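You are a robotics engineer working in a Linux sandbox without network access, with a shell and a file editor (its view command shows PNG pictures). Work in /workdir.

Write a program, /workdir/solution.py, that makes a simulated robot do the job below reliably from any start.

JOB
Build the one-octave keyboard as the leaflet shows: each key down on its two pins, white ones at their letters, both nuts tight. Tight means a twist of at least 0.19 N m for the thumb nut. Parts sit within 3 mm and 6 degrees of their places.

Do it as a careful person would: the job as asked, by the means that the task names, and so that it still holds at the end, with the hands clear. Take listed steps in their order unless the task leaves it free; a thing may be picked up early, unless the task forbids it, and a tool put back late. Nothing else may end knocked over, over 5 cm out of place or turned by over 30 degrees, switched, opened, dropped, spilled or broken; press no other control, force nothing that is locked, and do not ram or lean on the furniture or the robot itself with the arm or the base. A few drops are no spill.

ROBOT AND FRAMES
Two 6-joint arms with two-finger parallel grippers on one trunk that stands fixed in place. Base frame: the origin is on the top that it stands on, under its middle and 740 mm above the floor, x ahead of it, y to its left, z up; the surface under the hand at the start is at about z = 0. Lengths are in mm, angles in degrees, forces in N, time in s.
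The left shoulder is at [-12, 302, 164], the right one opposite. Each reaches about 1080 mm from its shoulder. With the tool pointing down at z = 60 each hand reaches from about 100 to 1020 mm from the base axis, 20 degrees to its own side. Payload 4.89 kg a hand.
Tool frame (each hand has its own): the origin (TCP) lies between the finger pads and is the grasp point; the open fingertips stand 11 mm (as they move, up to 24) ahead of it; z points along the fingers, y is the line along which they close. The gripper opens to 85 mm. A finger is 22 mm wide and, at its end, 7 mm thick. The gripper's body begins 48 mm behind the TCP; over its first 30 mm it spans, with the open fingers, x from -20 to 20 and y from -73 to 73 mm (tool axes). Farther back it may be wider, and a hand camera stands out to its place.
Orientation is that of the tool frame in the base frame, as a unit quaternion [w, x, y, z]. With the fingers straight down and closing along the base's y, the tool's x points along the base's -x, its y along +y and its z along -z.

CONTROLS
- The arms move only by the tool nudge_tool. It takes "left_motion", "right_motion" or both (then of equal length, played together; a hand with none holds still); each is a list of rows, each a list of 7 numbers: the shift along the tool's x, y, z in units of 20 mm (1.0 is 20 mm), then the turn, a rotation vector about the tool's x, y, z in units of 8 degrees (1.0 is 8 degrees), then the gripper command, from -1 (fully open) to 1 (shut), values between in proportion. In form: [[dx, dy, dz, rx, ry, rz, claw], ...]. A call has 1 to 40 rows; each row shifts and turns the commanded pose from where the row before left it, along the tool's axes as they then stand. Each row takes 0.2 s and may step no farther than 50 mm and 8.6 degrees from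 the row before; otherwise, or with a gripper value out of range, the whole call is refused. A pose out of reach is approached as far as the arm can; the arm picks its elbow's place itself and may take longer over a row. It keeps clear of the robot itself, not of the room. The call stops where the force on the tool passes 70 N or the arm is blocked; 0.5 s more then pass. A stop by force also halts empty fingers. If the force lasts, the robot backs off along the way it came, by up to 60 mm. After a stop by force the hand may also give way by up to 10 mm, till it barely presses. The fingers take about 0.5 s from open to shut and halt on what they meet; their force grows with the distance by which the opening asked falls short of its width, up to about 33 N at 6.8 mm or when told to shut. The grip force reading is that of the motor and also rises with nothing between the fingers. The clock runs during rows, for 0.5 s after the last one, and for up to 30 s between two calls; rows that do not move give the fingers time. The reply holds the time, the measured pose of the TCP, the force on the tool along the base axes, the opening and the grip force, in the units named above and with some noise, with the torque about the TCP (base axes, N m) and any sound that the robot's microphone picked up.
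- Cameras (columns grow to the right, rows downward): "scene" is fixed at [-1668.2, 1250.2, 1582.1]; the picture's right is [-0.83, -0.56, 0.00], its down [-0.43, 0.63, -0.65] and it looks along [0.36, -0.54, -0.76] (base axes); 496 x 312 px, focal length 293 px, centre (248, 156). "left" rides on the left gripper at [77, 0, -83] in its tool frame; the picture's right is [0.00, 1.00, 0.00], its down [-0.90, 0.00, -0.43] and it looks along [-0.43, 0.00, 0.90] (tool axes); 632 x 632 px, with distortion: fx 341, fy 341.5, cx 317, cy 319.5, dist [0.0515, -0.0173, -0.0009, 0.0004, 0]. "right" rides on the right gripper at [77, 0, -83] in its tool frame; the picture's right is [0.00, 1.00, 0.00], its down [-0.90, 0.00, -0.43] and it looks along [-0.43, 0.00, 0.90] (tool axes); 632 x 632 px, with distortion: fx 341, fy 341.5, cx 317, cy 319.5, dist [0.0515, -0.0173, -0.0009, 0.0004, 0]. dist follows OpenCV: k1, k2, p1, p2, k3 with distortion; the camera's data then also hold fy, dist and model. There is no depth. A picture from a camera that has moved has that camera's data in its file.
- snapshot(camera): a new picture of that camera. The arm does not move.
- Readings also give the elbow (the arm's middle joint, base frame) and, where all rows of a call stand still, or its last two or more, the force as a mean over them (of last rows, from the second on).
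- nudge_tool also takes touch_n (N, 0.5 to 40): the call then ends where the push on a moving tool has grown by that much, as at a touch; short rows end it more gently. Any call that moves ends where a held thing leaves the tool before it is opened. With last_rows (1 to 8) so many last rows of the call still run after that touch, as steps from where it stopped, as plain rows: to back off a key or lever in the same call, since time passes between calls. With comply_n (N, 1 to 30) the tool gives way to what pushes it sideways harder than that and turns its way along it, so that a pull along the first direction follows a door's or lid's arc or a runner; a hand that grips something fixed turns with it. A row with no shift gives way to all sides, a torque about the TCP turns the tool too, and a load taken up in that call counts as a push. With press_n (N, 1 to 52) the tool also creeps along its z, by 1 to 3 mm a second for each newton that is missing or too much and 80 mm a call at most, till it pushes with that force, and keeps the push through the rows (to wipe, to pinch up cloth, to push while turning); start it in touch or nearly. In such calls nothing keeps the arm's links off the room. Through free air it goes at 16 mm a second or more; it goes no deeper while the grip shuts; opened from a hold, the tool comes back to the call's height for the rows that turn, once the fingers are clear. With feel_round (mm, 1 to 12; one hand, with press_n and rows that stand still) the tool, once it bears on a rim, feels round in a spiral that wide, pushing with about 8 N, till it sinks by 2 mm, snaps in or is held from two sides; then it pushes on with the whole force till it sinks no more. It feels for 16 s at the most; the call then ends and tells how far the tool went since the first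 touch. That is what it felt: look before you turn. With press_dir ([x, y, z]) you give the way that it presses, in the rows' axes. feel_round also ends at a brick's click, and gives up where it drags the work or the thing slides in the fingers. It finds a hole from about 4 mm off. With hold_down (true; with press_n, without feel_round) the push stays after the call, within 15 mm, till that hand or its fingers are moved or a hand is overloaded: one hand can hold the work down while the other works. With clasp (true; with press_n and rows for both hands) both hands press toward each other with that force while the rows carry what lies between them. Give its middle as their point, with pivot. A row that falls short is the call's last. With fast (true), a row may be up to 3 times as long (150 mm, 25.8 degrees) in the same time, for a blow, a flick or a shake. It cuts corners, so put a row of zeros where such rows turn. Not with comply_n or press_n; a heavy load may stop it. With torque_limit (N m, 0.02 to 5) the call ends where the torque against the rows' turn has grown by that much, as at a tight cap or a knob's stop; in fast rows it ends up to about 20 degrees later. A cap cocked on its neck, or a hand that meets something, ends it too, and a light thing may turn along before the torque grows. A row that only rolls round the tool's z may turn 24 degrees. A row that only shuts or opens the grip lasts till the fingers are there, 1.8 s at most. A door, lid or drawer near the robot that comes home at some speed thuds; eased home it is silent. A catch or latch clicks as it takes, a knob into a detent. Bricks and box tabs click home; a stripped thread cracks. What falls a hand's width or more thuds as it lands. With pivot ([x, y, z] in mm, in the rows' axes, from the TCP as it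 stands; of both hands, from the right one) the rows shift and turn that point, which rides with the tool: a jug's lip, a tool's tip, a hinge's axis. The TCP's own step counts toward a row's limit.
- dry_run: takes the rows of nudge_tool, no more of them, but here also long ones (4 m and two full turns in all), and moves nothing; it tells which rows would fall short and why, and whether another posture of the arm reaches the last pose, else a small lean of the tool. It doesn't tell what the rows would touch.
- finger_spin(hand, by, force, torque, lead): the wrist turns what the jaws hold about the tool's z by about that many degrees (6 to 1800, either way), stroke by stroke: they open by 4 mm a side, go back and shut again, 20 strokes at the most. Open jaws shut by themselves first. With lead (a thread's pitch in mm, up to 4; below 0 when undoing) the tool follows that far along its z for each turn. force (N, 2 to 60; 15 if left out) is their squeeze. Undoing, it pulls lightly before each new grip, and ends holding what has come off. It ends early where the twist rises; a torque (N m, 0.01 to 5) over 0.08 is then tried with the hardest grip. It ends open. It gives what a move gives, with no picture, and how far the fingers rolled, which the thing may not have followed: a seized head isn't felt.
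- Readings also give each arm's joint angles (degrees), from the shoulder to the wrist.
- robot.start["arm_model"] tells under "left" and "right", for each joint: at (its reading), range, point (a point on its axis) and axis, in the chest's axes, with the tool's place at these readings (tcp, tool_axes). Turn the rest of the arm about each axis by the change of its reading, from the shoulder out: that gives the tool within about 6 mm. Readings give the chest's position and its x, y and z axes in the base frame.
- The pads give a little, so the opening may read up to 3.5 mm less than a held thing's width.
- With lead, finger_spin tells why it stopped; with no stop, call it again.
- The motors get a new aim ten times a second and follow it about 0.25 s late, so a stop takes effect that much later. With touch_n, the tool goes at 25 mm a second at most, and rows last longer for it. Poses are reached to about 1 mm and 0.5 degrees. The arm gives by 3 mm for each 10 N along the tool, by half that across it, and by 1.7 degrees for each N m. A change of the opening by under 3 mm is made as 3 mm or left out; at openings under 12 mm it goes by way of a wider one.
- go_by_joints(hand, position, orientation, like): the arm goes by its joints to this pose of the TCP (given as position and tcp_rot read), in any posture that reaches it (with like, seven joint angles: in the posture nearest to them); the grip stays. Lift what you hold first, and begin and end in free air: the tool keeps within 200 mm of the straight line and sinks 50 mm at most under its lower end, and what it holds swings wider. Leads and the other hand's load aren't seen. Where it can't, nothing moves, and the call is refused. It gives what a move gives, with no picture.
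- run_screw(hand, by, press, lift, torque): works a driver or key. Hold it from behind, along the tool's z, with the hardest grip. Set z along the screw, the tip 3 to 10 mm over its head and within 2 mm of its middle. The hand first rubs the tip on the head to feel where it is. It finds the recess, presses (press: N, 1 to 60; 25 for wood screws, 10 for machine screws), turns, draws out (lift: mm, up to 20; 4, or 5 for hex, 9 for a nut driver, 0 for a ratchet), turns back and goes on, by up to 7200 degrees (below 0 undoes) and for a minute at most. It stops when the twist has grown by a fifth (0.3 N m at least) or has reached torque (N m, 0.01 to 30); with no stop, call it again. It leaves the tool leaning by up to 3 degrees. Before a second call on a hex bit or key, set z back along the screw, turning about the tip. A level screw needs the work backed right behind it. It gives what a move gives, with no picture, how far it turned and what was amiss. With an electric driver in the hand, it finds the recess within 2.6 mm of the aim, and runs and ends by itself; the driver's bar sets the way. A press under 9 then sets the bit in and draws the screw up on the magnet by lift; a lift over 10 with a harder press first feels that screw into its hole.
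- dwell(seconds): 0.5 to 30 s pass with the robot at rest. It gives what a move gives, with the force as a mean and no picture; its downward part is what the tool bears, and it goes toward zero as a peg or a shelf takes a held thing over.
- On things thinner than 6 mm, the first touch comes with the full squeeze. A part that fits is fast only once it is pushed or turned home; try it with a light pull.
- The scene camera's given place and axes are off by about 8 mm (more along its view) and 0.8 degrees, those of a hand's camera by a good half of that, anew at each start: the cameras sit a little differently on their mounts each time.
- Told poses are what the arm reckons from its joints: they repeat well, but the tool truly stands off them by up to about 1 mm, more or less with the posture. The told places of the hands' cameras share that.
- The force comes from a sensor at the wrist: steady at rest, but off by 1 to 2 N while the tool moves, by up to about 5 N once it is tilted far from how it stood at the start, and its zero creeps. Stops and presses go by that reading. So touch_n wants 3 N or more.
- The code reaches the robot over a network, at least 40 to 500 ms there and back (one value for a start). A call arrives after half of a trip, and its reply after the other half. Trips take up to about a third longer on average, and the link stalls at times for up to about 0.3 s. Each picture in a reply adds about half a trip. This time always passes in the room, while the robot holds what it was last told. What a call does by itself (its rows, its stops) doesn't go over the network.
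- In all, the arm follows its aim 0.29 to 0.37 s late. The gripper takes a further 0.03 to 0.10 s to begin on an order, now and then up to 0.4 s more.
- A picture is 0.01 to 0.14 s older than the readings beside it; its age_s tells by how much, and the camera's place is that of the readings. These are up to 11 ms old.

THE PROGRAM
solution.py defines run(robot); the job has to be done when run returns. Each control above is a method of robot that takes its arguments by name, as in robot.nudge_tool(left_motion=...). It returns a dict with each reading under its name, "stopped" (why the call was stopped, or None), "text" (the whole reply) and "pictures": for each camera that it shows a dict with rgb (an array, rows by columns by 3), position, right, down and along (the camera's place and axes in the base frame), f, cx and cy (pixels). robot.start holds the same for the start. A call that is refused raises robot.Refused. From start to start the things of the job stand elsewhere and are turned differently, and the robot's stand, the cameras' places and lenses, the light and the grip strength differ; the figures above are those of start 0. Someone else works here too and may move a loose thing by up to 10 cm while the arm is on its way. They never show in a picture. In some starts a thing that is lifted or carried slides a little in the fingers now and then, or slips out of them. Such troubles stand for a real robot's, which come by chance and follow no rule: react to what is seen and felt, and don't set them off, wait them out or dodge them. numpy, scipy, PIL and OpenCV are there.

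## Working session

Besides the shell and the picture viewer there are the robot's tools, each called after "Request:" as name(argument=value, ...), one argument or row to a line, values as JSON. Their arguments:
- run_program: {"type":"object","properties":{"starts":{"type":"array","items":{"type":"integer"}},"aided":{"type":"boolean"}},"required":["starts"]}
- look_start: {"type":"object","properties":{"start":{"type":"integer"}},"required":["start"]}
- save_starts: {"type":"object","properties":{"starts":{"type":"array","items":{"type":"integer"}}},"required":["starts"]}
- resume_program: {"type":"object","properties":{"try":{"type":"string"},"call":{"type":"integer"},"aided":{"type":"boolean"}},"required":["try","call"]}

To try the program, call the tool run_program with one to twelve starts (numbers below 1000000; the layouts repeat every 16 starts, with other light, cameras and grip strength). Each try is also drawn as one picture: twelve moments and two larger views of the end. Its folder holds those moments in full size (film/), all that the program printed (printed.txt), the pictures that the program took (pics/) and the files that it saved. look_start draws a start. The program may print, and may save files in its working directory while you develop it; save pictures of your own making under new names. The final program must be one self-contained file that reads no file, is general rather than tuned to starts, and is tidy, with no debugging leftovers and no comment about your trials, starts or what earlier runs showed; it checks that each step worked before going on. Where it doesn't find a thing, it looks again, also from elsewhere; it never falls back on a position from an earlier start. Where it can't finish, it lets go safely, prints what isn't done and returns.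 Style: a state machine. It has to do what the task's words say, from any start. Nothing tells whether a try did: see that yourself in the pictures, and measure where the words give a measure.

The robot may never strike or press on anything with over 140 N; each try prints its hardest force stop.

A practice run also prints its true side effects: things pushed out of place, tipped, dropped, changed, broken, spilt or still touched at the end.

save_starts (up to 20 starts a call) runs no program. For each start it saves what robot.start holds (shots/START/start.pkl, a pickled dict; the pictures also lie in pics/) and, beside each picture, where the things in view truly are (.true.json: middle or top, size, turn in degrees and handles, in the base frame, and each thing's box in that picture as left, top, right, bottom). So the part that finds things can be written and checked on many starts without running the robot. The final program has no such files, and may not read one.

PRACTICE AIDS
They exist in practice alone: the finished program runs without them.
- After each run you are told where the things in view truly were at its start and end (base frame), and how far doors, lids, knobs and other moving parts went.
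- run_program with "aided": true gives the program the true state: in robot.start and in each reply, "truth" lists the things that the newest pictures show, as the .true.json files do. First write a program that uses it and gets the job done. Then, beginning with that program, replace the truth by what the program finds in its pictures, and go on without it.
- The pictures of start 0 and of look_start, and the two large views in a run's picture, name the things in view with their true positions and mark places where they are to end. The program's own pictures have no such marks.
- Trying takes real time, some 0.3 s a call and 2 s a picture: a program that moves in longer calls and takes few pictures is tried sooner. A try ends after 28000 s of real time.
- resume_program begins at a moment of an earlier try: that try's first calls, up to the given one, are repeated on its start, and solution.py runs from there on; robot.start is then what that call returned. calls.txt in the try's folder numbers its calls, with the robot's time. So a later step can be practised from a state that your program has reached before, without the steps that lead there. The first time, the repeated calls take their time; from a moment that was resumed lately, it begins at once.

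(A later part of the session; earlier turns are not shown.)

View /workdir/v/all_left.png

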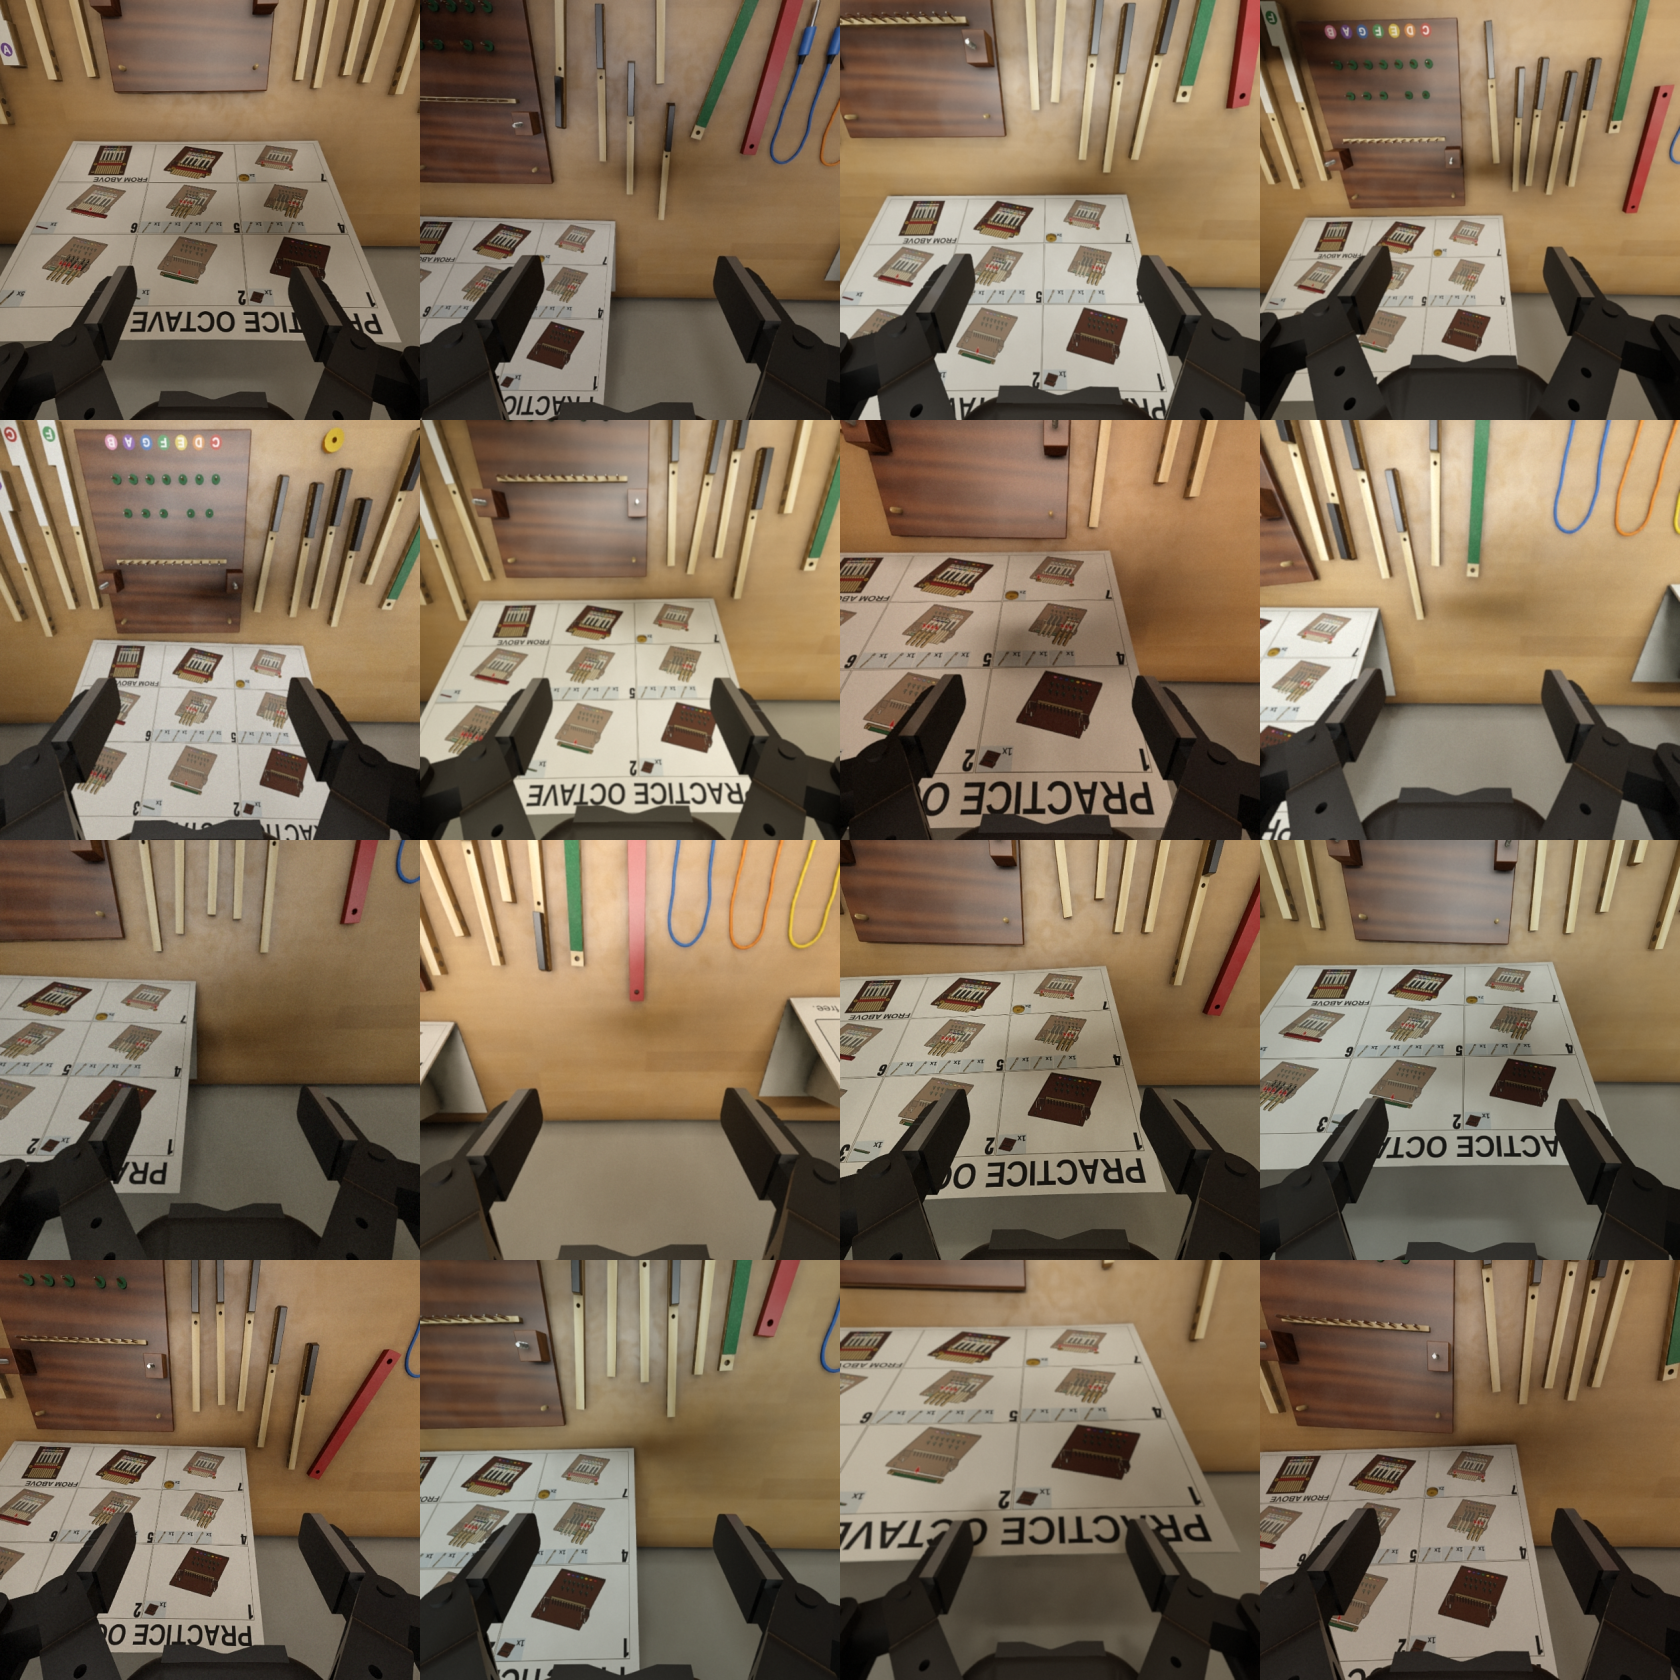

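View /workdir/v/all_right.png

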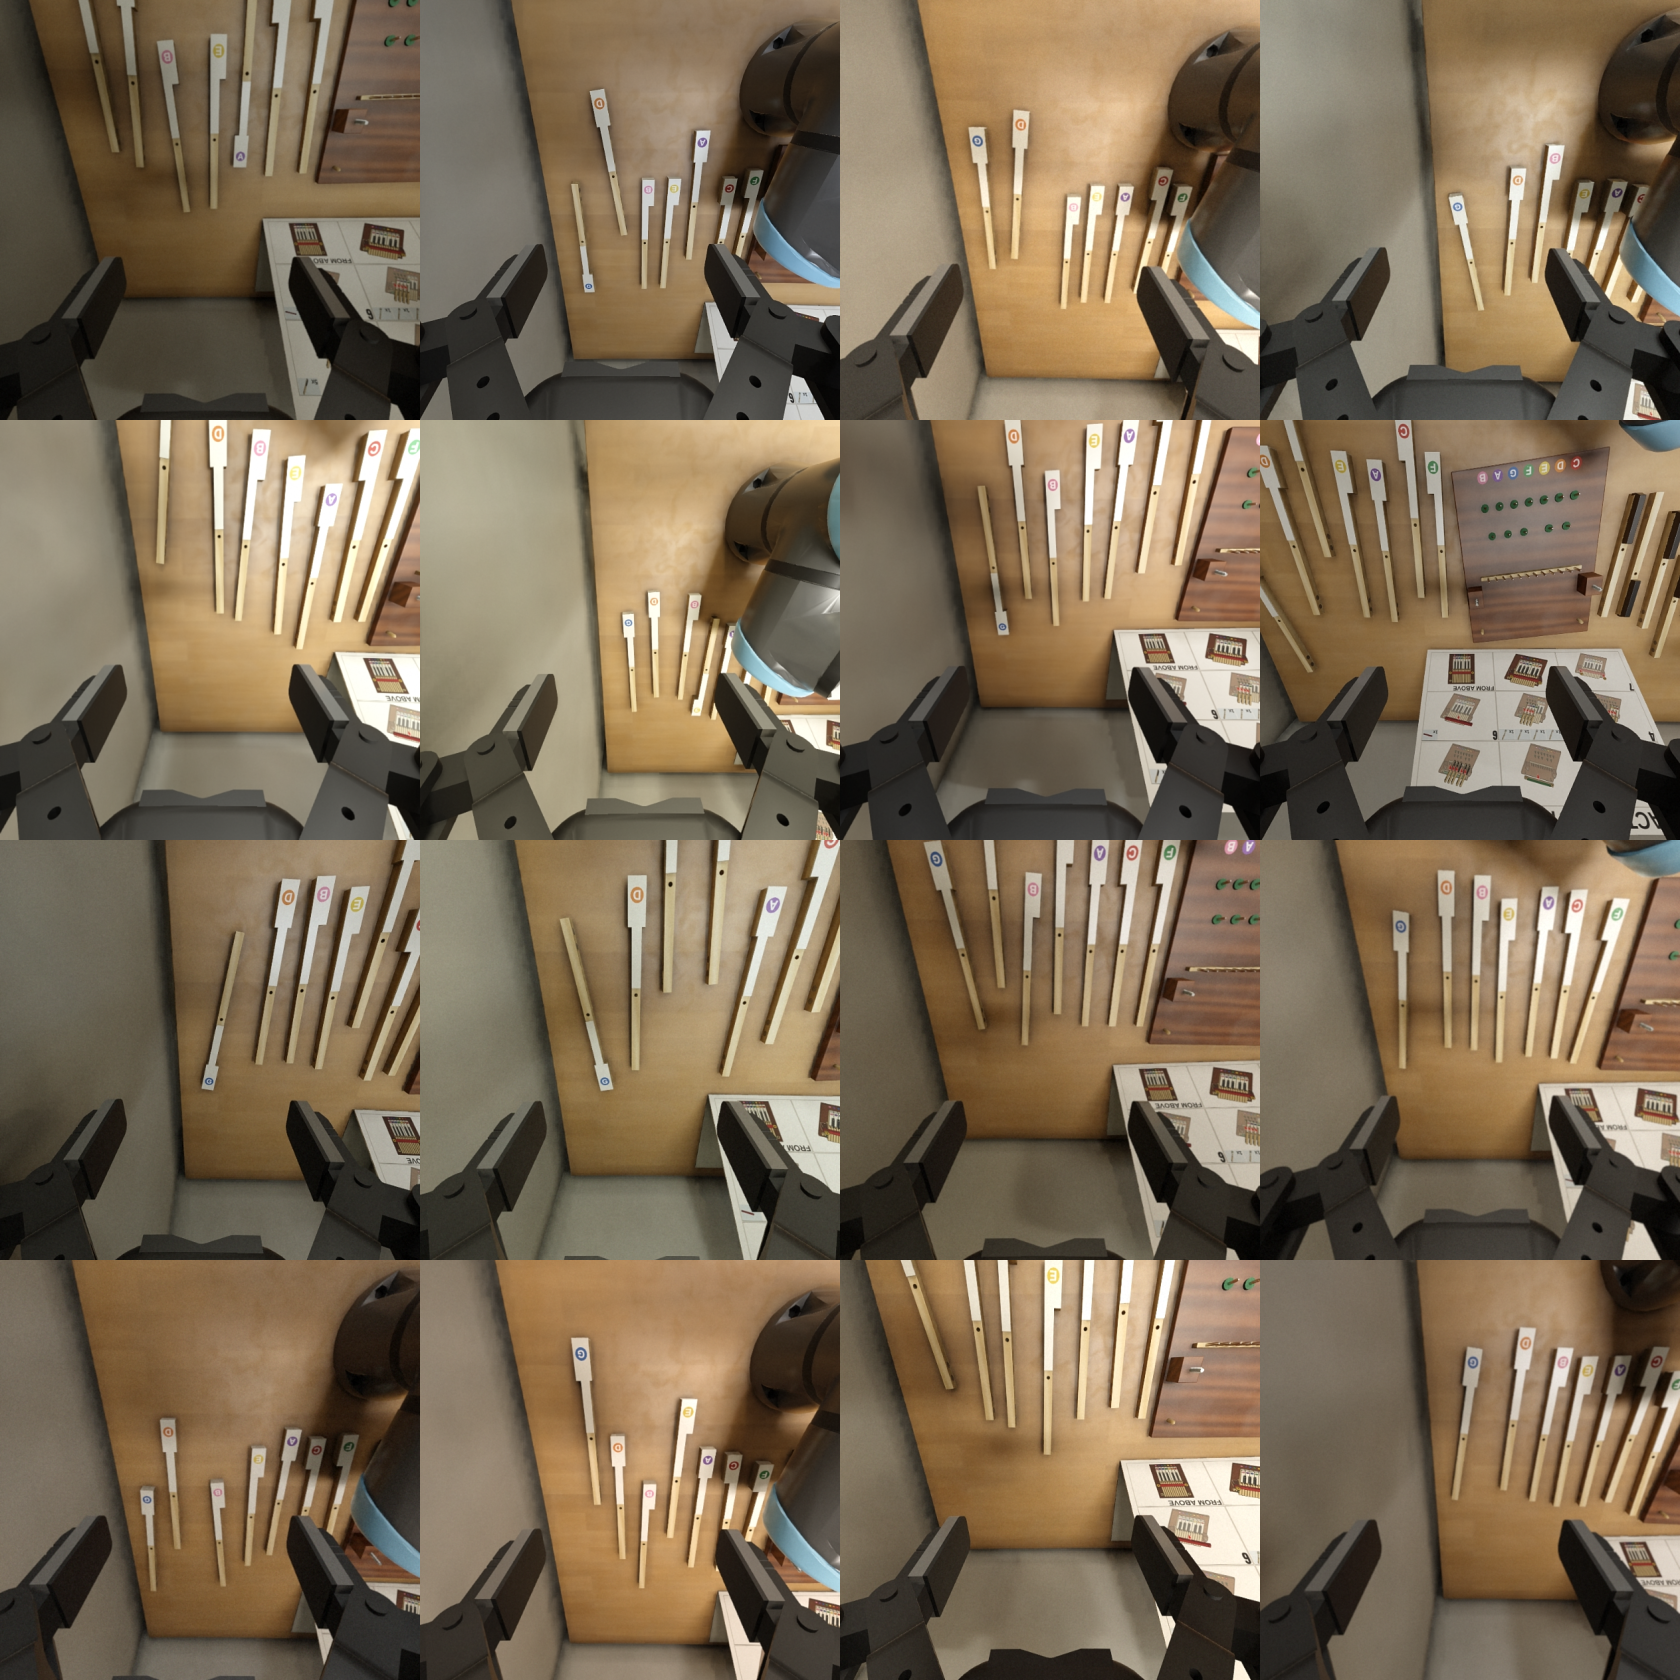

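View /workdir/v/leaf.png

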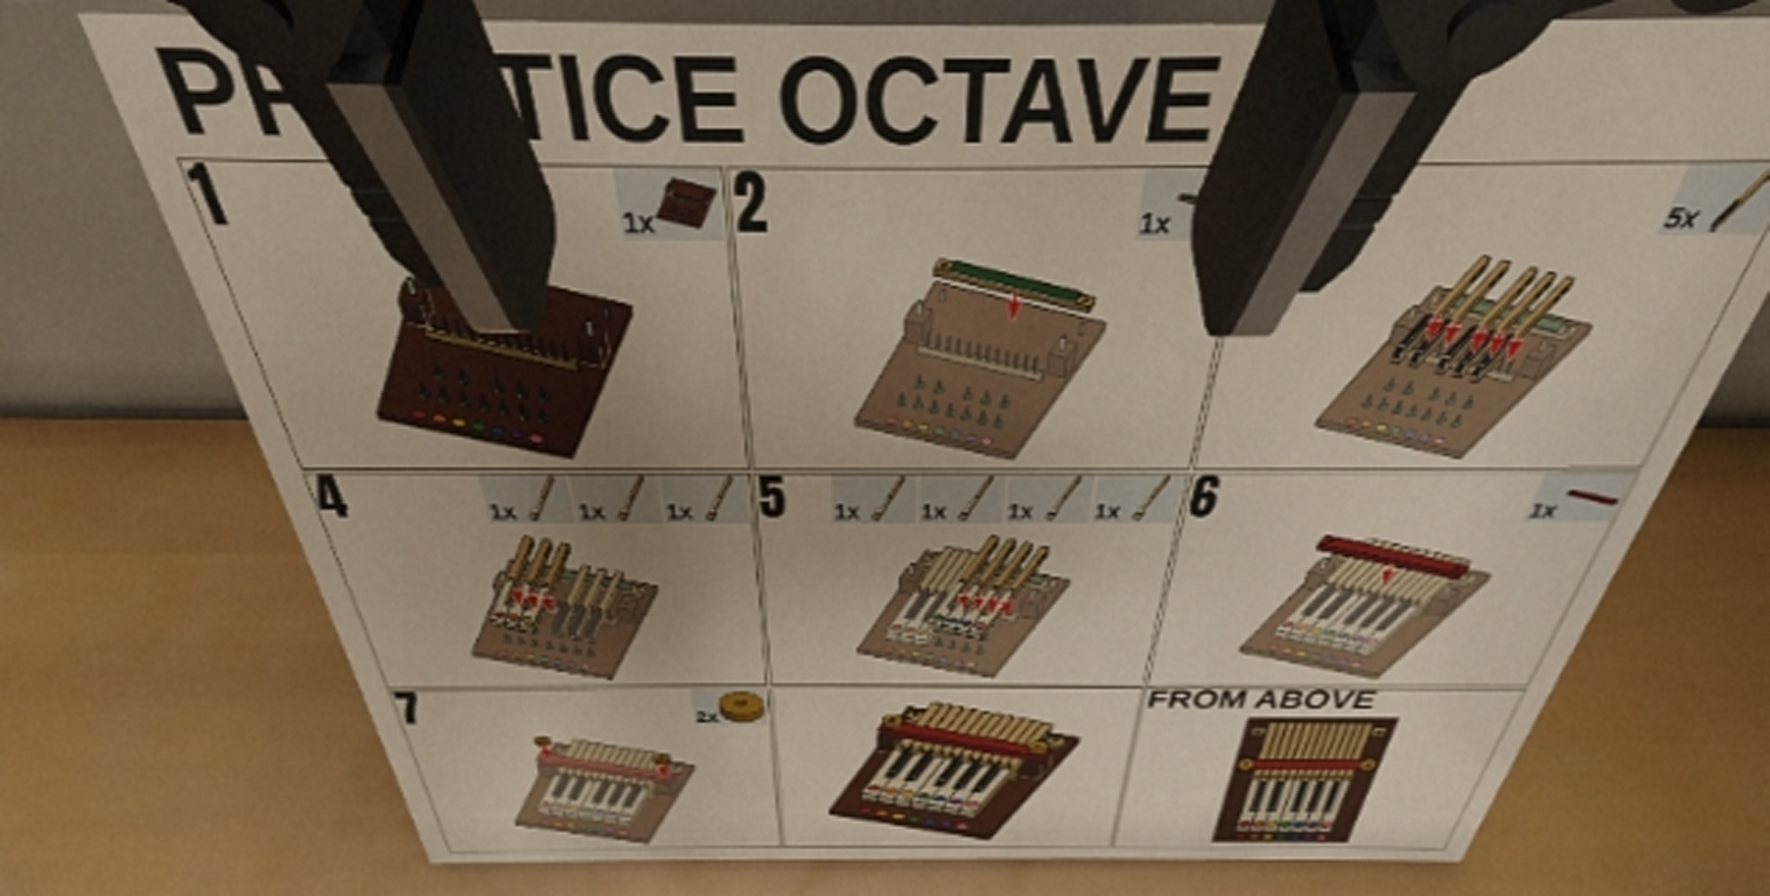

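```bash
cd /workdir; python3 -c "
import json,pickle
for s in range(7,16):
    d=pickle.load(open(f'shots/{s}/start.pkl','rb'))
    print('== start',s,'L',d['left_position'],'R',d['right_position'])
    seen={}
    for c in ['scene','left','right']:
        for t in json.load(open(f'shots/{s}/pics/000_{c}.true.json'))['things']:
            seen[(t['name'],tuple(t['centre']))]=t
    for k,t in sorted(seen.items(),key=lambda kv:kv[1]['centre'][1]):
        extra={a:b for a,b in t.items() if a not in('name','centre','size','yaw','tilt','foot_top_z','box')}
        print(' ',t['name'].replace('note ','').replace(' key',''),[int(x) for x in t['centre'][:2]],t.get('yaw'), t['size'] if ('nut' in t['name'] or 'yaw' not in t) else '',extra or '',end=';')
    print()
print()
for s in range(16):
    d=pickle.load(open(f'shots/{s}/start.pkl','rb'))
    import numpy as np
    for h in ['left','right']:
        p=d['pictures'][h]
        print(s,h[0],p['f'],p['fy'],p['cx'],p['cy'],p['dist'][:4],np.round(p['position']-d[h+'_position'],1),p['along'],p['rgb'].shape[:2])
"
```

```text
== start 7 L [474.9, -9.4, 284.1] R [357.4, -490.5, 353.8]
  g [454, -870] -79.0  ;  d [316, -792] -89.0  ;  b [207, -737] -89.0  ;  e [321, -686] -92.0  ;  a [331, -636] -92.0  ;  c [280, -586] -91.0  ;  f [321, -545] -90.0  ;  key frame [348, -384] -83.0  ;  sharp [348, -225] -90.0  ;  sharp [347, -191] 91.0  ;  sharp [373, -146] -86.0  ;  sharp [442, -101] -85.0  ;  sharp [354, -54] -94.0  ;  felt rail [369, 2] 177.0  ;  stop rail [161, 56] 3.0  ;Traceback (most recent call last):
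  File "<string>", line 12, in <module>
    print(' ',t['name'].replace('note ','').replace(' key',''),[int(x) for x in t['centre'][:2]],t.get('yaw'), t['size'] if ('nut' in t['name'] or 'yaw' not in t) else '',extra or '',end=';')
                                                                                                               ~^^^^^^^^
KeyError: 'size'
```

```bash
cd /workdir; python3 -c "
import json,pickle
for s in range(7,16):
    d=pickle.load(open(f'shots/{s}/start.pkl','rb'))
    print('== start',s,'L',d['left_position'],'R',d['right_position'])
    seen={}
    for c in ['scene','left','right']:
        for t in json.load(open(f'shots/{s}/pics/000_{c}.true.json'))['things']:
            seen[(t['name'],tuple(t['centre']))]=t
    for k,t in sorted(seen.items(),key=lambda kv:kv[1]['centre'][1]):
        extra={a:b for a,b in t.items() if a not in('name','centre','size','yaw','tilt','foot_top_z','box')}
        print(' ',t['name'].replace('note ','').replace(' key',''),[int(x) for x in t['centre'][:2]],t.get('yaw'), t.get('size') if ('nut' in t['name'] or 'yaw' not in t) else '',extra or '',end=';')
    print()
print()
for s in range(16):
    d=pickle.load(open(f'shots/{s}/start.pkl','rb'))
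    import numpy as np
    for h in ['left']:
        p=d['pictures'][h]
        print(s,h[0],p['f'],p['fy'],p['cx'],p['cy'],p['dist'][:4],np.round(p['position']-d[h+'_position'],1),p['along'],p['rgb'].shape[:2])
"
```

```text
== start 7 L [474.9, -9.4, 284.1] R [357.4, -490.5, 353.8]
  g [454, -870] -79.0  ;  d [316, -792] -89.0  ;  b [207, -737] -89.0  ;  e [321, -686] -92.0  ;  a [331, -636] -92.0  ;  c [280, -586] -91.0  ;  f [321, -545] -90.0  ;  key frame [348, -384] -83.0  ;  sharp [348, -225] -90.0  ;  sharp [347, -191] 91.0  ;  sharp [373, -146] -86.0  ;  sharp [442, -101] -85.0  ;  sharp [354, -54] -94.0  ;  felt rail [369, 2] 177.0  ;  stop rail [161, 56] 3.0  ;  blue patch lead [343, 138] None None {'corners': [[263.0, 117.0, 7.0], [405.0, 121.0, 2.0], [407.0, 150.0, 2.0], [263.0, 159.0, 7.0]], 'top_z': 7.0};
== start 8 L [559.9, -36.1, 311.8] R [309.8, -773.3, 286.1]
  g [346, -754] 80.0  ;  d [291, -680] -93.0  ;  b [288, -629] -89.0  ;  e [299, -581] -87.0  ;  a [222, -536] -90.0  ;  c [321, -495] -90.0  ;  f [310, -452] -92.0  ;  key frame [329, -293] -89.0  ;  keyboard leaflet [629, -279] -92.0  ;  sharp [389, -125] -88.0  ;  sharp [366, -80] -94.0  ;  sharp [342, -34] -93.0  ;  sharp [348, -2] -90.0  ;  sharp [392, 41] -90.0  ;  felt rail [227, 84] -178.0  ;  stop rail [347, 162] 1.0  ;
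== start 9 L [472.6, -43.0, 297.6] R [350.3, -893.7, 273.6]
  g [375, -957] 99.0  ;  d [335, -887] -90.0  ;  b [206, -843] -87.0  ;  e [196, -785] -85.0  ;  a [347, -727] -92.0  ;  c [287, -678] -92.0  ;  f [237, -633] -88.0  ;  key frame [332, -474] -87.0  ;  sharp [348, -325] -90.0  ;  thumb nut [124, -309] 90.0 [26.0, 26.0, 13.0] ;  sharp [298, -286] -84.0  ;  sharp [334, -235] -91.0  ;  sharp [257, -198] -92.0  ;  sharp [342, -160] 85.0  ;  felt rail [333, -114] 176.0  ;  stop rail [376, -34] -179.0  ;
== start 10 L [559.0, -39.9, 306.5] R [395.2, -504.6, 333.2]
  g [328, -646] -84.0  ;  d [252, -586] -91.0  ;  b [360, -538] -94.0  ;  e [298, -486] -90.0  ;  a [321, -438] -90.0  ;  c [321, -395] -90.0  ;  f [321, -345] -90.0  ;  key frame [340, -197] -91.0  ;  keyboard leaflet [626, -162] -88.0  ;  sharp [354, -34] -81.0  ;  sharp [332, 25] -90.0  ;  sharp [372, 60] -92.0  ;  sharp [373, 100] -91.0  ;  sharp [447, 158] -91.0  ;  stop rail [487, 240] -7.0  ;
== start 11 L [560.5, -21.3, 329.1] R [341.4, -445.8, 312.9]
  g [347, -567] -98.0  ;  d [302, -487] -92.0  ;  b [307, -435] -91.0  ;  e [333, -392] -89.0  ;  a [321, -338] -90.0  ;  c [325, -297] -90.0  ;  f [336, -248] -95.0  ;  key frame [334, -79] -91.0  ;  thumb nut [69, 61] 121.0 [26.0, 26.0, 13.0] ;  sharp [364, 70] -89.0  ;  sharp [368, 122] -87.0  ;  sharp [342, 170] -90.0  ;  sharp [287, 202] -91.0  ;  felt rail [103, 208] -110.0  ;  sharp [392, 262] -88.0  ;  stop rail [338, 324] 167.0  ;
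== start 12 L [465.3, -93.0, 327.9] R [153.0, -668.0, 287.5]
  g [415, -785] -94.0  ;  d [291, -730] -90.0  ;  b [399, -642] -85.0  ;  e [337, -584] -89.0  ;  a [306, -539] -92.0  ;  c [321, -495] -90.0  ;  f [316, -443] -88.0  ;  key frame [348, -278] -91.0  ;  keyboard leaflet [623, -244] -91.0  ;  sharp [359, -118] -91.0  ;  sharp [348, -82] -88.0  ;  sharp [358, -41] -92.0  ;  sharp [423, 0] -92.0  ;  sharp [467, 58] -90.0  ;  stop rail [484, 144] -20.0  ;
== start 13 L [471.4, -53.5, 287.9] R [146.1, -662.0, 291.1]
  g [167, -730] -89.0  ;  d [299, -684] -89.0  ;  b [385, -634] -91.0  ;  e [244, -581] -91.0  ;  a [321, -538] -90.0  ;  c [331, -491] -88.0  ;  f [348, -443] -91.0  ;  key frame [342, -277] -88.0  ;  keyboard leaflet [628, -254] -89.0  ;  sharp [358, -119] -95.0  ;  sharp [313, -74] -93.0  ;  sharp [320, -36] -88.0  ;  sharp [368, 3] -86.0  ;  sharp [310, 40] -88.0  ;  felt rail [304, 80] -179.0  ;  stop rail [256, 138] 173.0  ;
== start 14 L [651.0, 94.2, 283.1] R [446.1, -340.0, 310.8]
  g [275, -517] -81.0  ;  d [321, -440] -90.0  ;  b [334, -396] -92.0  ;  e [383, -338] -92.0  ;  a [321, -288] -90.0  ;  c [304, -245] -88.0  ;  f [321, -195] -90.0  ;  key frame [336, -49] -91.0  ;  keyboard leaflet [623, 0] -89.0  ;  sharp [341, 119] -87.0  ;  sharp [361, 159] -86.0  ;  sharp [313, 200] -87.0  ;  sharp [309, 262] -90.0  ;  sharp [438, 293] -89.0  ;  felt rail [233, 359] 180.0  ;  stop rail [300, 412] -5.0  ;
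== start 15 L [471.4, -52.6, 285.5] R [268.9, -659.8, 320.3]
  g [307, -673] -99.0  ;  d [285, -588] -94.0  ;  b [310, -529] -92.0  ;  e [321, -485] -90.0  ;  a [321, -438] -90.0  ;  c [311, -394] -92.0  ;  f [342, -346] -89.0  ;  key frame [347, -189] -92.0  ;  keyboard leaflet [626, -181] -88.0  ;  sharp [336, -27] -82.0  ;  sharp [353, 26] -89.0  ;  sharp [331, 67] -93.0  ;  sharp [348, 98] -90.0  ;  sharp [330, 132] -92.0  ;  felt rail [322, 209] -168.0  ;  stop rail [73, 218] 42.0  ;

0 l 341.0 341.5 317.0 319.5 [ 0.0515 -0.0173 -0.0009  0.0004] [-77.1  -0.2  82. ] [ 4.313e-01  4.000e-04 -9.021e-01] (632, 632)
1 l 341.0 341.5 317.0 319.5 [ 0.0515 -0.0173 -0.0009  0.0004] [-77.4   0.3  81.8] [ 4.305e-01  1.000e-04 -9.026e-01] (632, 632)
2 l 341.0 341.5 317.0 319.5 [ 0.0515 -0.0173 -0.0009  0.0004] [-76.5   0.3  81.6] [ 4.325e-01  7.000e-04 -9.016e-01] (632, 632)
3 l 341.0 341.5 317.0 319.5 [ 0.0515 -0.0173 -0.0009  0.0004] [-76.7   0.3  82.3] [ 4.305e-01  9.000e-04 -9.025e-01] (632, 632)
4 l 341.0 341.5 317.0 319.5 [ 0.0515 -0.0173 -0.0009  0.0004] [-75.9  -0.4  82.1] [ 4.268e-01 -5.000e-04 -9.043e-01] (632, 632)
5 l 341.0 341.5 317.0 319.5 [ 0.0515 -0.0173 -0.0009  0.0004] [-76.7  -0.2  81.9] [ 4.307e-01  4.000e-04 -9.025e-01] (632, 632)
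6 l 341.0 341.5 317.0 319.5 [ 0.0515 -0.0173 -0.0009  0.0004] [-76.7   0.5  82.2] [ 4.299e-01  4.000e-04 -9.029e-01] (632, 632)
7 l 341.0 341.5 317.0 319.5 [ 0.0515 -0.0173 -0.0009  0.0004] [-76.8  -0.6  82.4] [ 4.293e-01 -2.000e-04 -9.032e-01] (632, 632)
8 l 341.0 341.5 317.0 319.5 [ 0.0515 -0.0173 -0.0009  0.0004] [-76.7  -0.3  82.1] [ 0.4306 -0.0012 -0.9025] (632, 632)
9 l 341.0 341.5 317.0 319.5 [ 0.0515 -0.0173 -0.0009  0.0004] [-76.4  -0.1  82.1] [ 0.4314 -0.0016 -0.9022] (632, 632)
10 l 341.0 341.5 317.0 319.5 [ 0.0515 -0.0173 -0.0009  0.0004] [-77.1  -0.5  81.6] [ 0.4296 -0.0012 -0.903 ] (632, 632)
11 l 341.0 341.5 317.0 319.5 [ 0.0515 -0.0173 -0.0009  0.0004] [-76.5   0.1  81.9] [ 4.299e-01 -7.000e-04 -9.029e-01] (632, 632)
12 l 341.0 341.5 317.0 319.5 [ 0.0515 -0.0173 -0.0009  0.0004] [-76.4   0.4  82.2] [ 4.280e-01 -5.000e-04 -9.038e-01] (632, 632)
13 l 341.0 341.5 317.0 319.5 [ 0.0515 -0.0173 -0.0009  0.0004] [-77.1  -0.2  82. ] [ 0.4287  0.0011 -0.9034] (632, 632)
14 l 341.0 341.5 317.0 319.5 [ 0.0515 -0.0173 -0.0009  0.0004] [-76.3  -0.2  82. ] [ 4.297e-01  2.000e-04 -9.029e-01] (632, 632)
15 l 341.0 341.5 317.0 319.5 [ 0.0515 -0.0173 -0.0009  0.0004] [-76.4   0.2  82.1] [ 4.294e-01  9.000e-04 -9.031e-01] (632, 632)
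```

```bash
cd /workdir; mkdir -p dev; cat > dev/base.py <<'EOF'
import numpy as np, pickle, time, os, sys
from scipy.spatial.transform import Rotation as Rot
DOWN = np.diag([-1., 1., -1.])
def Rz(d): return Rot.from_euler('z', d, degrees=True).as_matrix()
def Ry(d): return Rot.from_euler('y', d, degrees=True).as_matrix()
def Rx(d): return Rot.from_euler('x', d, degrees=True).as_matrix()
def qmat(q): return Rot.from_quat([q[1], q[2], q[3], q[0]]).as_matrix()
class X:
    def __init__(s, robot):
        s.r = robot; s.last = robot.start; s.n = 0; s.claw = {'left': -1., 'right': -1.}; s.log = []
    def pose(s, h): return np.array(s.last[h + '_position'], float), qmat(s.last[h + '_tcp_rot'])
    def rows(s, p0, R0, p1, R1, claw, step=40., ang=8.):
        rv = Rot.from_matrix(R0.T @ R1).as_rotvec(degrees=True)
        n = int(max(1, np.ceil(np.linalg.norm(p1 - p0) / step), np.ceil(np.linalg.norm(rv) / ang)))
        out = []; R = R0
        for i in range(n):
            out.append([*(R.T @ (p1 - p0) / n / 20), *(rv / n / 8), claw])
            R = R @ Rot.from_rotvec(rv / n, degrees=True).as_matrix()
        return [[float(v) for v in r] for r in out]
    def go(s, h, p, R=None, claw=None, step=40., tail=0, **kw):
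        p0, R0 = s.pose(h)
        if R is None: R = R0
        if claw is not None: s.claw[h] = claw
        rows = s.rows(p0, R0, np.array(p, float), R, s.claw[h], step) + [[0] * 6 + [s.claw[h]]] * tail
        while rows:
            t = time.time()
            s.last = s.r.nudge_tool(**{h + '_motion': rows[:40]}, **kw); rows = rows[40:]
            dt = time.time() - t
        q, Q = s.pose(h)
        print(h, 'go', np.round(p, 1), 'err', np.round(q - p, 1), np.round(Rot.from_matrix(R.T @ Q).as_rotvec(degrees=True), 2), s.last['stopped'], 'F', s.last[h + '_force'], 'w', s.last[h + '_gripper_width'], 't', s.last['time'], 'real %.1f' % dt, list(s.last.get('pictures', {})))
        return s.last
    def keep(s, name, rep=None):
        rep = rep or s.last
        s.log.append((name, {k: v for k, v in rep.items()}))
    def save(s): pickle.dump(s.log, open('log.pkl', 'wb'))
EOF
cat > dev/e1.py <<'EOF'
def run(robot):
    x = X(robot)
    print(os.getcwd(), os.listdir('.'), [a for a in dir(robot) if not a.startswith('_')])
    h = 'left'
    r = x.go(h, [330, -95, 260], DOWN); x.keep('a'); print(r['text']); print(r.keys())
    t = time.time(); r = robot.snapshot(camera='left'); print('snap', time.time() - t, r['text'], r.keys(), list(r['pictures'])); x.keep('a2', r)
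    x.go(h, [330, -95, 130], DOWN); x.keep('b')
    x.go(h, [430, -95, 130], DOWN); x.keep('c')
    x.go(h, [300, -95, 75], DOWN); x.keep('d')
    x.go(h, [300, -95, 100], Ry(-35) @ DOWN); x.keep('e')
    x.go(h, [350, -95, 130], DOWN)
    x.go(h, [350, -60, 130], Rz(-90) @ DOWN); x.keep('f')
    x.go(h, [350, 0, 130], Rz(-90) @ Ry(-30) @ DOWN); x.keep('g')
    x.go(h, [380, 120, 130], DOWN); x.keep('h')
    x.go(h, [380, 120, 70], DOWN); x.keep('i')
    x.go(h, [250, 135, 70], DOWN); x.keep('j')
    x.go(h, [200, 0, 300], DOWN); x.keep('k')
    x.go(h, [400, 300, 200], DOWN); x.keep('l')
    print(robot.dry_run(left_motion=[[5, 0, 0, 0, 0, 0, -1], [5, 0, 0, 0, 0, 0, -1], [5, 0, 0, 0, 0, 0, -1]]))
    h = 'right'
    x.go(h, [390, -380, 120], DOWN); x.keep('m')
    x.go(h, [370, -337, 60], DOWN); x.keep('n')
    x.save()
EOF
cat dev/base.py dev/e1.py > solution.py
```

```text
(no output)
```

Request:
run_program(
  starts=[4],
  aided=true,
)

```text
start 4: the program ran to its end; ended at 30 s after 17 calls; force stops 0; side effects: none; picture: runs/003_start4/film.png
truly, at the start (base frame, mm): key frame middle [351.0, -95.0, 39.0], turned -90.0 degrees; note c key middle [322.0, -291.0, 9.0], turned -88.0 degrees; sharp key middle [354.0, 64.0, 15.0], turned -95.0 degrees; note d key middle [304.0, -494.0, 9.0], turned -89.0 degrees; sharp key middle [364.0, 122.0, 15.0], turned -90.0 degrees; note e key middle [345.0, -386.0, 9.0], turned -87.0 degrees; note f key middle [321.0, -245.0, 9.0], turned -90.0 degrees; sharp key middle [348.0, 157.0, 15.0], turned -90.0 degrees; note g key middle [219.0, -570.0, 9.0], turned -99.0 degrees; sharp key middle [384.0, 198.0, 15.0], turned -88.0 degrees; note a key middle [377.0, -337.0, 9.0], turned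 -90.0 degrees; sharp key middle [305.0, 246.0, 15.0], turned -93.0 degrees; note b key middle [319.0, -447.0, 9.0], turned -93.0 degrees; felt rail middle [351.0, 298.0, 7.0], turned 175.0 degrees; stop rail middle [305.0, 363.0, 7.0], turned 3.0 degrees; thumb nut middle [213.0, 135.0, 7.0], turned 180.0 degrees
truly, at the end (base frame, mm): key frame middle [351.0, -95.0, 39.0], turned -90.0 degrees; note c key middle [322.0, -291.0, 9.0], turned -88.0 degrees; sharp key middle [354.0, 64.0, 15.0], turned -95.0 degrees; note d key middle [304.0, -494.0, 9.0], turned -89.0 degrees; sharp key middle [364.0, 122.0, 15.0], turned -90.0 degrees; note e key middle [345.0, -386.0, 9.0], turned -87.0 degrees; note f key middle [321.0, -245.0, 9.0], turned -90.0 degrees; sharp key middle [348.0, 157.0, 15.0], turned -90.0 degrees; note g key middle [219.0, -570.0, 9.0], turned -99.0 degrees; sharp key middle [384.0, 198.0, 15.0], turned -88.0 degrees; note a key middle [377.0, -337.0, 9.0], turned -90.0 degrees; sharp key middle [305.0, 246.0, 15.0], turned -93.0 degrees; note b key middle [319.0, -447.0, 9.0], turned -93.0 degrees; felt rail middle [351.0, 298.0, 7.0], turned 175.0 degrees; stop rail middle [305.0, 363.0, 7.0], turned 3.0 degrees; thumb nut middle [213.0, 135.0, 7.0], turned 180.0 degrees
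tool turned by [30.0, 0.0, 0.0] degrees about the base axes)", 'truth': [{'name': 'key frame', 'centre': [351.0, -95.0, 39.0], 'size': [236.0, 300.0, 77.0], 'yaw': -90.0, 'tilt': 0, 'foot_top_z': [0.0, 77.0]}, {'name': 'note c key', 'centre': [322.0, -291.0, 9.0], 'size': [22.0, 262.0, 18.0], 'yaw': -88.0, 'tilt': 0, 'foot_top_z': [0.0, 18.0]}, {'name': 'sharp key', 'centre': [354.0, 64.0, 15.0], 'size': [12.0, 208.0, 29.0], 'yaw': -95.0, 'tilt': 0, 'foot_top_z': [0.0, 29.0]}, {'name': 'note d key', 'centre': [304.0, -494.0, 9.0], 'size': [22.0, 262.0, 18.0], 'yaw': -89.0, 'tilt': 0, 'foot_top_z': [0.0, 18.0]}, {'name': 'sharp key', 'centre': [364.0, 122.0, 15.0], 'size': [12.0, 208.0, 29.0], 'yaw': -90.0, 'tilt': 0, 'foot_top_z': [0.0, 29.0]}, {'name': 'note e key', 'centre': [345.0, -386.0, 9.0], 'size': [22.0, 262.0, 18.0], 'yaw': -87.0, 'tilt': 0, 'foot_top_z': [0.0, 18.0]}, {'name': 'note f key', 'centre': [321.0, -245.0, 9.0], 'size': [22.0, 262.0, 18.0], 'yaw': -90.0, 'tilt': 0, 'foot_top_z': [0.0, 18.0]}, {'name': 'sharp key', 'centre': [348.0, 157.0, 15.0], 'size': [12.0, 208.0, 29.0], 'yaw': -90.0, 'tilt': 0, 'foot_top_z': [0.0, 29.0]}, {'name': 'note g key', 'centre': [219.0, -570.0, 9.0], 'size': [22.0, 262.0, 18.0], 'yaw': -99.0, 'tilt': 0, 'foot_top_z': [0.0, 18.0]}, {'name': 'sharp key', 'centre': [384.0, 198.0, 15.0], 'size': [12.0, 208.0, 29.0], 'yaw': -88.0, 'tilt': 0, 'foot_top_z': [0.0, 29.0]}, {'name': 'note a key', 'centre': [377.0, -337.0, 9.0], 'size': [22.0, 262.0, 18.0], 'yaw': -90.0, 'tilt': 0, 'foot_top_z': [0.0, 18.0]}, {'name': 'sharp key', 'centre': [305.0, 246.0, 15.0], 'size': [12.0, 208.0, 29.0], 'yaw': -93.0, 'tilt': 0, 'foot_top_z': [0.0, 29.0]}, {'name': 'note b key', 'centre': [319.0, -447.0, 9.0], 'size': [22.0, 262.0, 18.0], 'yaw':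 -93.0, 'tilt': 0, 'foot_top_z': [0.0, 18.0]}, {'name': 'felt rail', 'centre': [351.0, 298.0, 7.0], 'size': [212.0, 18.0, 14.0], 'yaw': 175.0, 'tilt': 0, 'foot_top_z': [0.0, 14.0]}, {'name': 'stop rail', 'centre': [305.0, 363.0, 7.0], 'size': [228.0, 22.0, 14.0], 'yaw': 3.0, 'tilt': 0, 'foot_top_z': [0.0, 14.0]}, {'name': 'thumb nut', 'centre': [213.0, 135.0, 7.0], 'size': [26.0, 26.0, 13.0], 'yaw': 180.0, 'tilt': 0, 'foot_top_z': [0.0, 13.0]}], 'pictures': {}}
right go [ 390 -380  120] err [ 0.1 -0.1  0.6] [0.11 0.23 0.  ] None F [0.0, -0.1, -0.2] w 85.2 t 28.1 real 1.6 []
right go [ 370 -337   60] err [ 0.2  0.7 -0.2] [-0.11 -0.23  0.  ] None F [-0.1, -0.1, 0.0] w 85.2 t 29.4 real 0.9 []
```

```bash
cd /workdir; ls -R runs/003_start4 | head -60; cut -c1-420 runs/003_start4/printed.txt; cat runs/003_start4/calls.txt | cut -c1-200
```

```text
runs/003_start4:
calls.txt
film
film.png
log.pkl
pics
printed.txt
solution.py

runs/003_start4/film:
00_0s.png
01_0s.png
02_6s.png
03_6s.png
04_13s.png
05_13s.png
06_19s.png
07_19s.png
08_26s.png
09_26s.png
10_30s.png
11_30s.png

runs/003_start4/pics:
000_left.json
000_left.png
000_right.json
000_right.png
000_scene.json
000_scene.png
002_left.json
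002_left.png
/workdir/runs/003_start4 ['.link', 'solution.py', 'printed.txt', 'pics'] ['Refused', 'start']
left go [330 -95 260] err [ 0.3  0.3 -0.2] [ 0.11  0.23 -0.23] None F [0.2, -0.2, 0.1] w 85.2 t 1.4 real 1.2 []
time: 1.4
left_position: [330.3, -94.7, 259.8]
left_tcp_rot: [-0.002, -0.002, 1.0, -0.001]
left_force: [0.2, -0.2, 0.1]
left_ft_torque: [0.0, 0.06, 0.02]
left_gripper_width: 85.2
left_gripper_force: 0.1
left_joint angles: [48.9, 11.1, 0.0, 90.5, 101.6, 89.8, 49.2]
left_elbow: [108.8, 353.9, 581.0]
right_position: [361.4, -507.0, 309.1]
right_tcp_rot: [-0.001, 0.0, 1.0, 0.0]
right_force: [0.0, 0.0, 0.0]
right_ft_torque: [0.01, 0.01, 0.0]
right_gripper_width: 85.2
right_gripper_force: 0.1
right_joint angles: [-41.3, -29.2, 0.0, 116.8, 87.6, 90.0, -41.3]
right_elbow: [-91.0, -277.9, 535.0]
left joints allow a turn about the tool's z of: [220.0, -120.0]
chest position: [0.0, -0.1, 164.1]
chest axes: [[1.0, 0.0, 0.0], [0.0, 1.0, 0.0], [0.0, 0.0, 1.0]]
dict_keys(['stopped', 'text', 'time', 'left_position', 'left_tcp_rot', 'left_force', 'left_ft_torque', 'left_gripper_width', 'left_gripper_force', 'left_joint angles', 'left_elbow', 'right_position', 'right_tcp_rot', 'right_force', 'right_ft_torque', 'right_gripper_width', 'right_gripper_force', 'right_joint angles', 'right_elbow', "left joints allow a turn about the tool's z of", 'chest position', 'chest axes', 'tru
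snap 2.4037904739379883 taken dict_keys(['stopped', 'text', 'taken', 'truth', 'pictures']) ['left']
left go [330 -95 130] err [ 0.2 -0.1  0.2] [-0.23 -0.23  0.  ] None F [0.2, 0.0, 0.2] w 85.2 t 3.2 real 1.5 []
left go [430 -95 130] err [ 0.5 -0.6 -0.2] [-0.11 -0.11  0.11] None F [-0.4, -0.1, 0.0] w 85.2 t 4.6 real 1.3 []
left go [300 -95  75] err [-0.7  0.4  0.2] [ 0.34 -0.11  0.  ] None F [0.2, 0.0, -0.1] w 85.2 t 6.2 real 1.4 []
left go [300 -95 100] err [ 0.8 -0.2  0.1] [-0.14  0.34 -0.07] None F [-0.6, 0.9, 1.2] w 85.2 t 8.0 real 2.0 []
left go [350 -95 130] err [-0.7 -0.5 -0.2] [ 0.   -0.34  0.23] None F [-0.2, 0.3, -0.3] w 85.2 t 9.8 real 1.5 []
left go [350 -60 130] err [ 0.4  0.1 -0.2] [ 0.08 -0.24 -0.16] None F [-0.2, 0.2, 0.0] w 85.2 t 13.0 real 2.3 []
left go [350   0 130] err [ 0.1 -0.6  1. ] [-0.02  0.18 -0.08] None F [0.6, -1.1, -0.7] w 85.2 t 14.6 real 1.8 []
left go [380 120 130] err [ 0.5  0.4 -0.4] [-0.11  0.    0.34] None F [-0.1, 0.1, 0.0] w 85.2 t 17.8 real 2.3 []
left go [380 120  70] err [-0.4  0.5  0.3] [-0.23  0.11 -0.23] None F [-0.3, -0.3, -0.1] w 85.2 t 19.0 real 0.9 []
left go [250 135  70] err [ 0.4 -0.5  0. ] [ 0.34 -0.11 -0.23] None F [0.4, -0.2, 0.3] w 85.2 t 20.8 real 2.3 []
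left go [200   0 300] err [-0.9 -0.7 -0.3] [0.   0.   0.11] None F [0.2, 0.7, -0.3] w 85.2 t 23.1 real 1.8 []
left go [400 300 200] err [ 0.3  0.4 -0.7] [0.11 0.   0.11] None F [-0.3, 0.0, -0.2] w 85.2 t 25.9 real 2.5 []
{'stopped': None, 'text': "left hand would fall short: row 3 (row 3: the arm would meet the robot's body; short by 70.0 mm and 0.0 degrees; no clear posture reaches the last pose from here; it does with the tool turned by [30.0, 0.0, 0.0] degrees about the base axes)", 'left hand would fall short': "row 3 (row 3: the arm would meet the robot's body; short by 70.0 mm and 0.0 degrees; no clear posture reaches the last 
right go [ 390 -380  120] err [ 0.1 -0.1  0.6] [0.11 0.23 0.  ] None F [0.0, -0.1, -0.2] w 85.2 t 28.1 real 1.6 []
right go [ 370 -337   60] err [ 0.2  0.7 -0.2] [-0.11 -0.23  0.  ] None F [-0.1, -0.1, 0.0] w 85.2 t 29.4 real 0.9 []
1 1.4 s nudge_tool
2 1.5 s snapshot
3 3.2 s nudge_tool
4 4.6 s nudge_tool
5 6.2 s nudge_tool
6 8.0 s nudge_tool
7 9.8 s nudge_tool
8 13.0 s nudge_tool
9 14.6 s nudge_tool
10 17.8 s nudge_tool
11 19.0 s nudge_tool
12 20.8 s nudge_tool
13 23.1 s nudge_tool
14 25.9 s nudge_tool
15 26.0 s dry_run
16 28.1 s nudge_tool
17 29.4 s nudge_tool
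```

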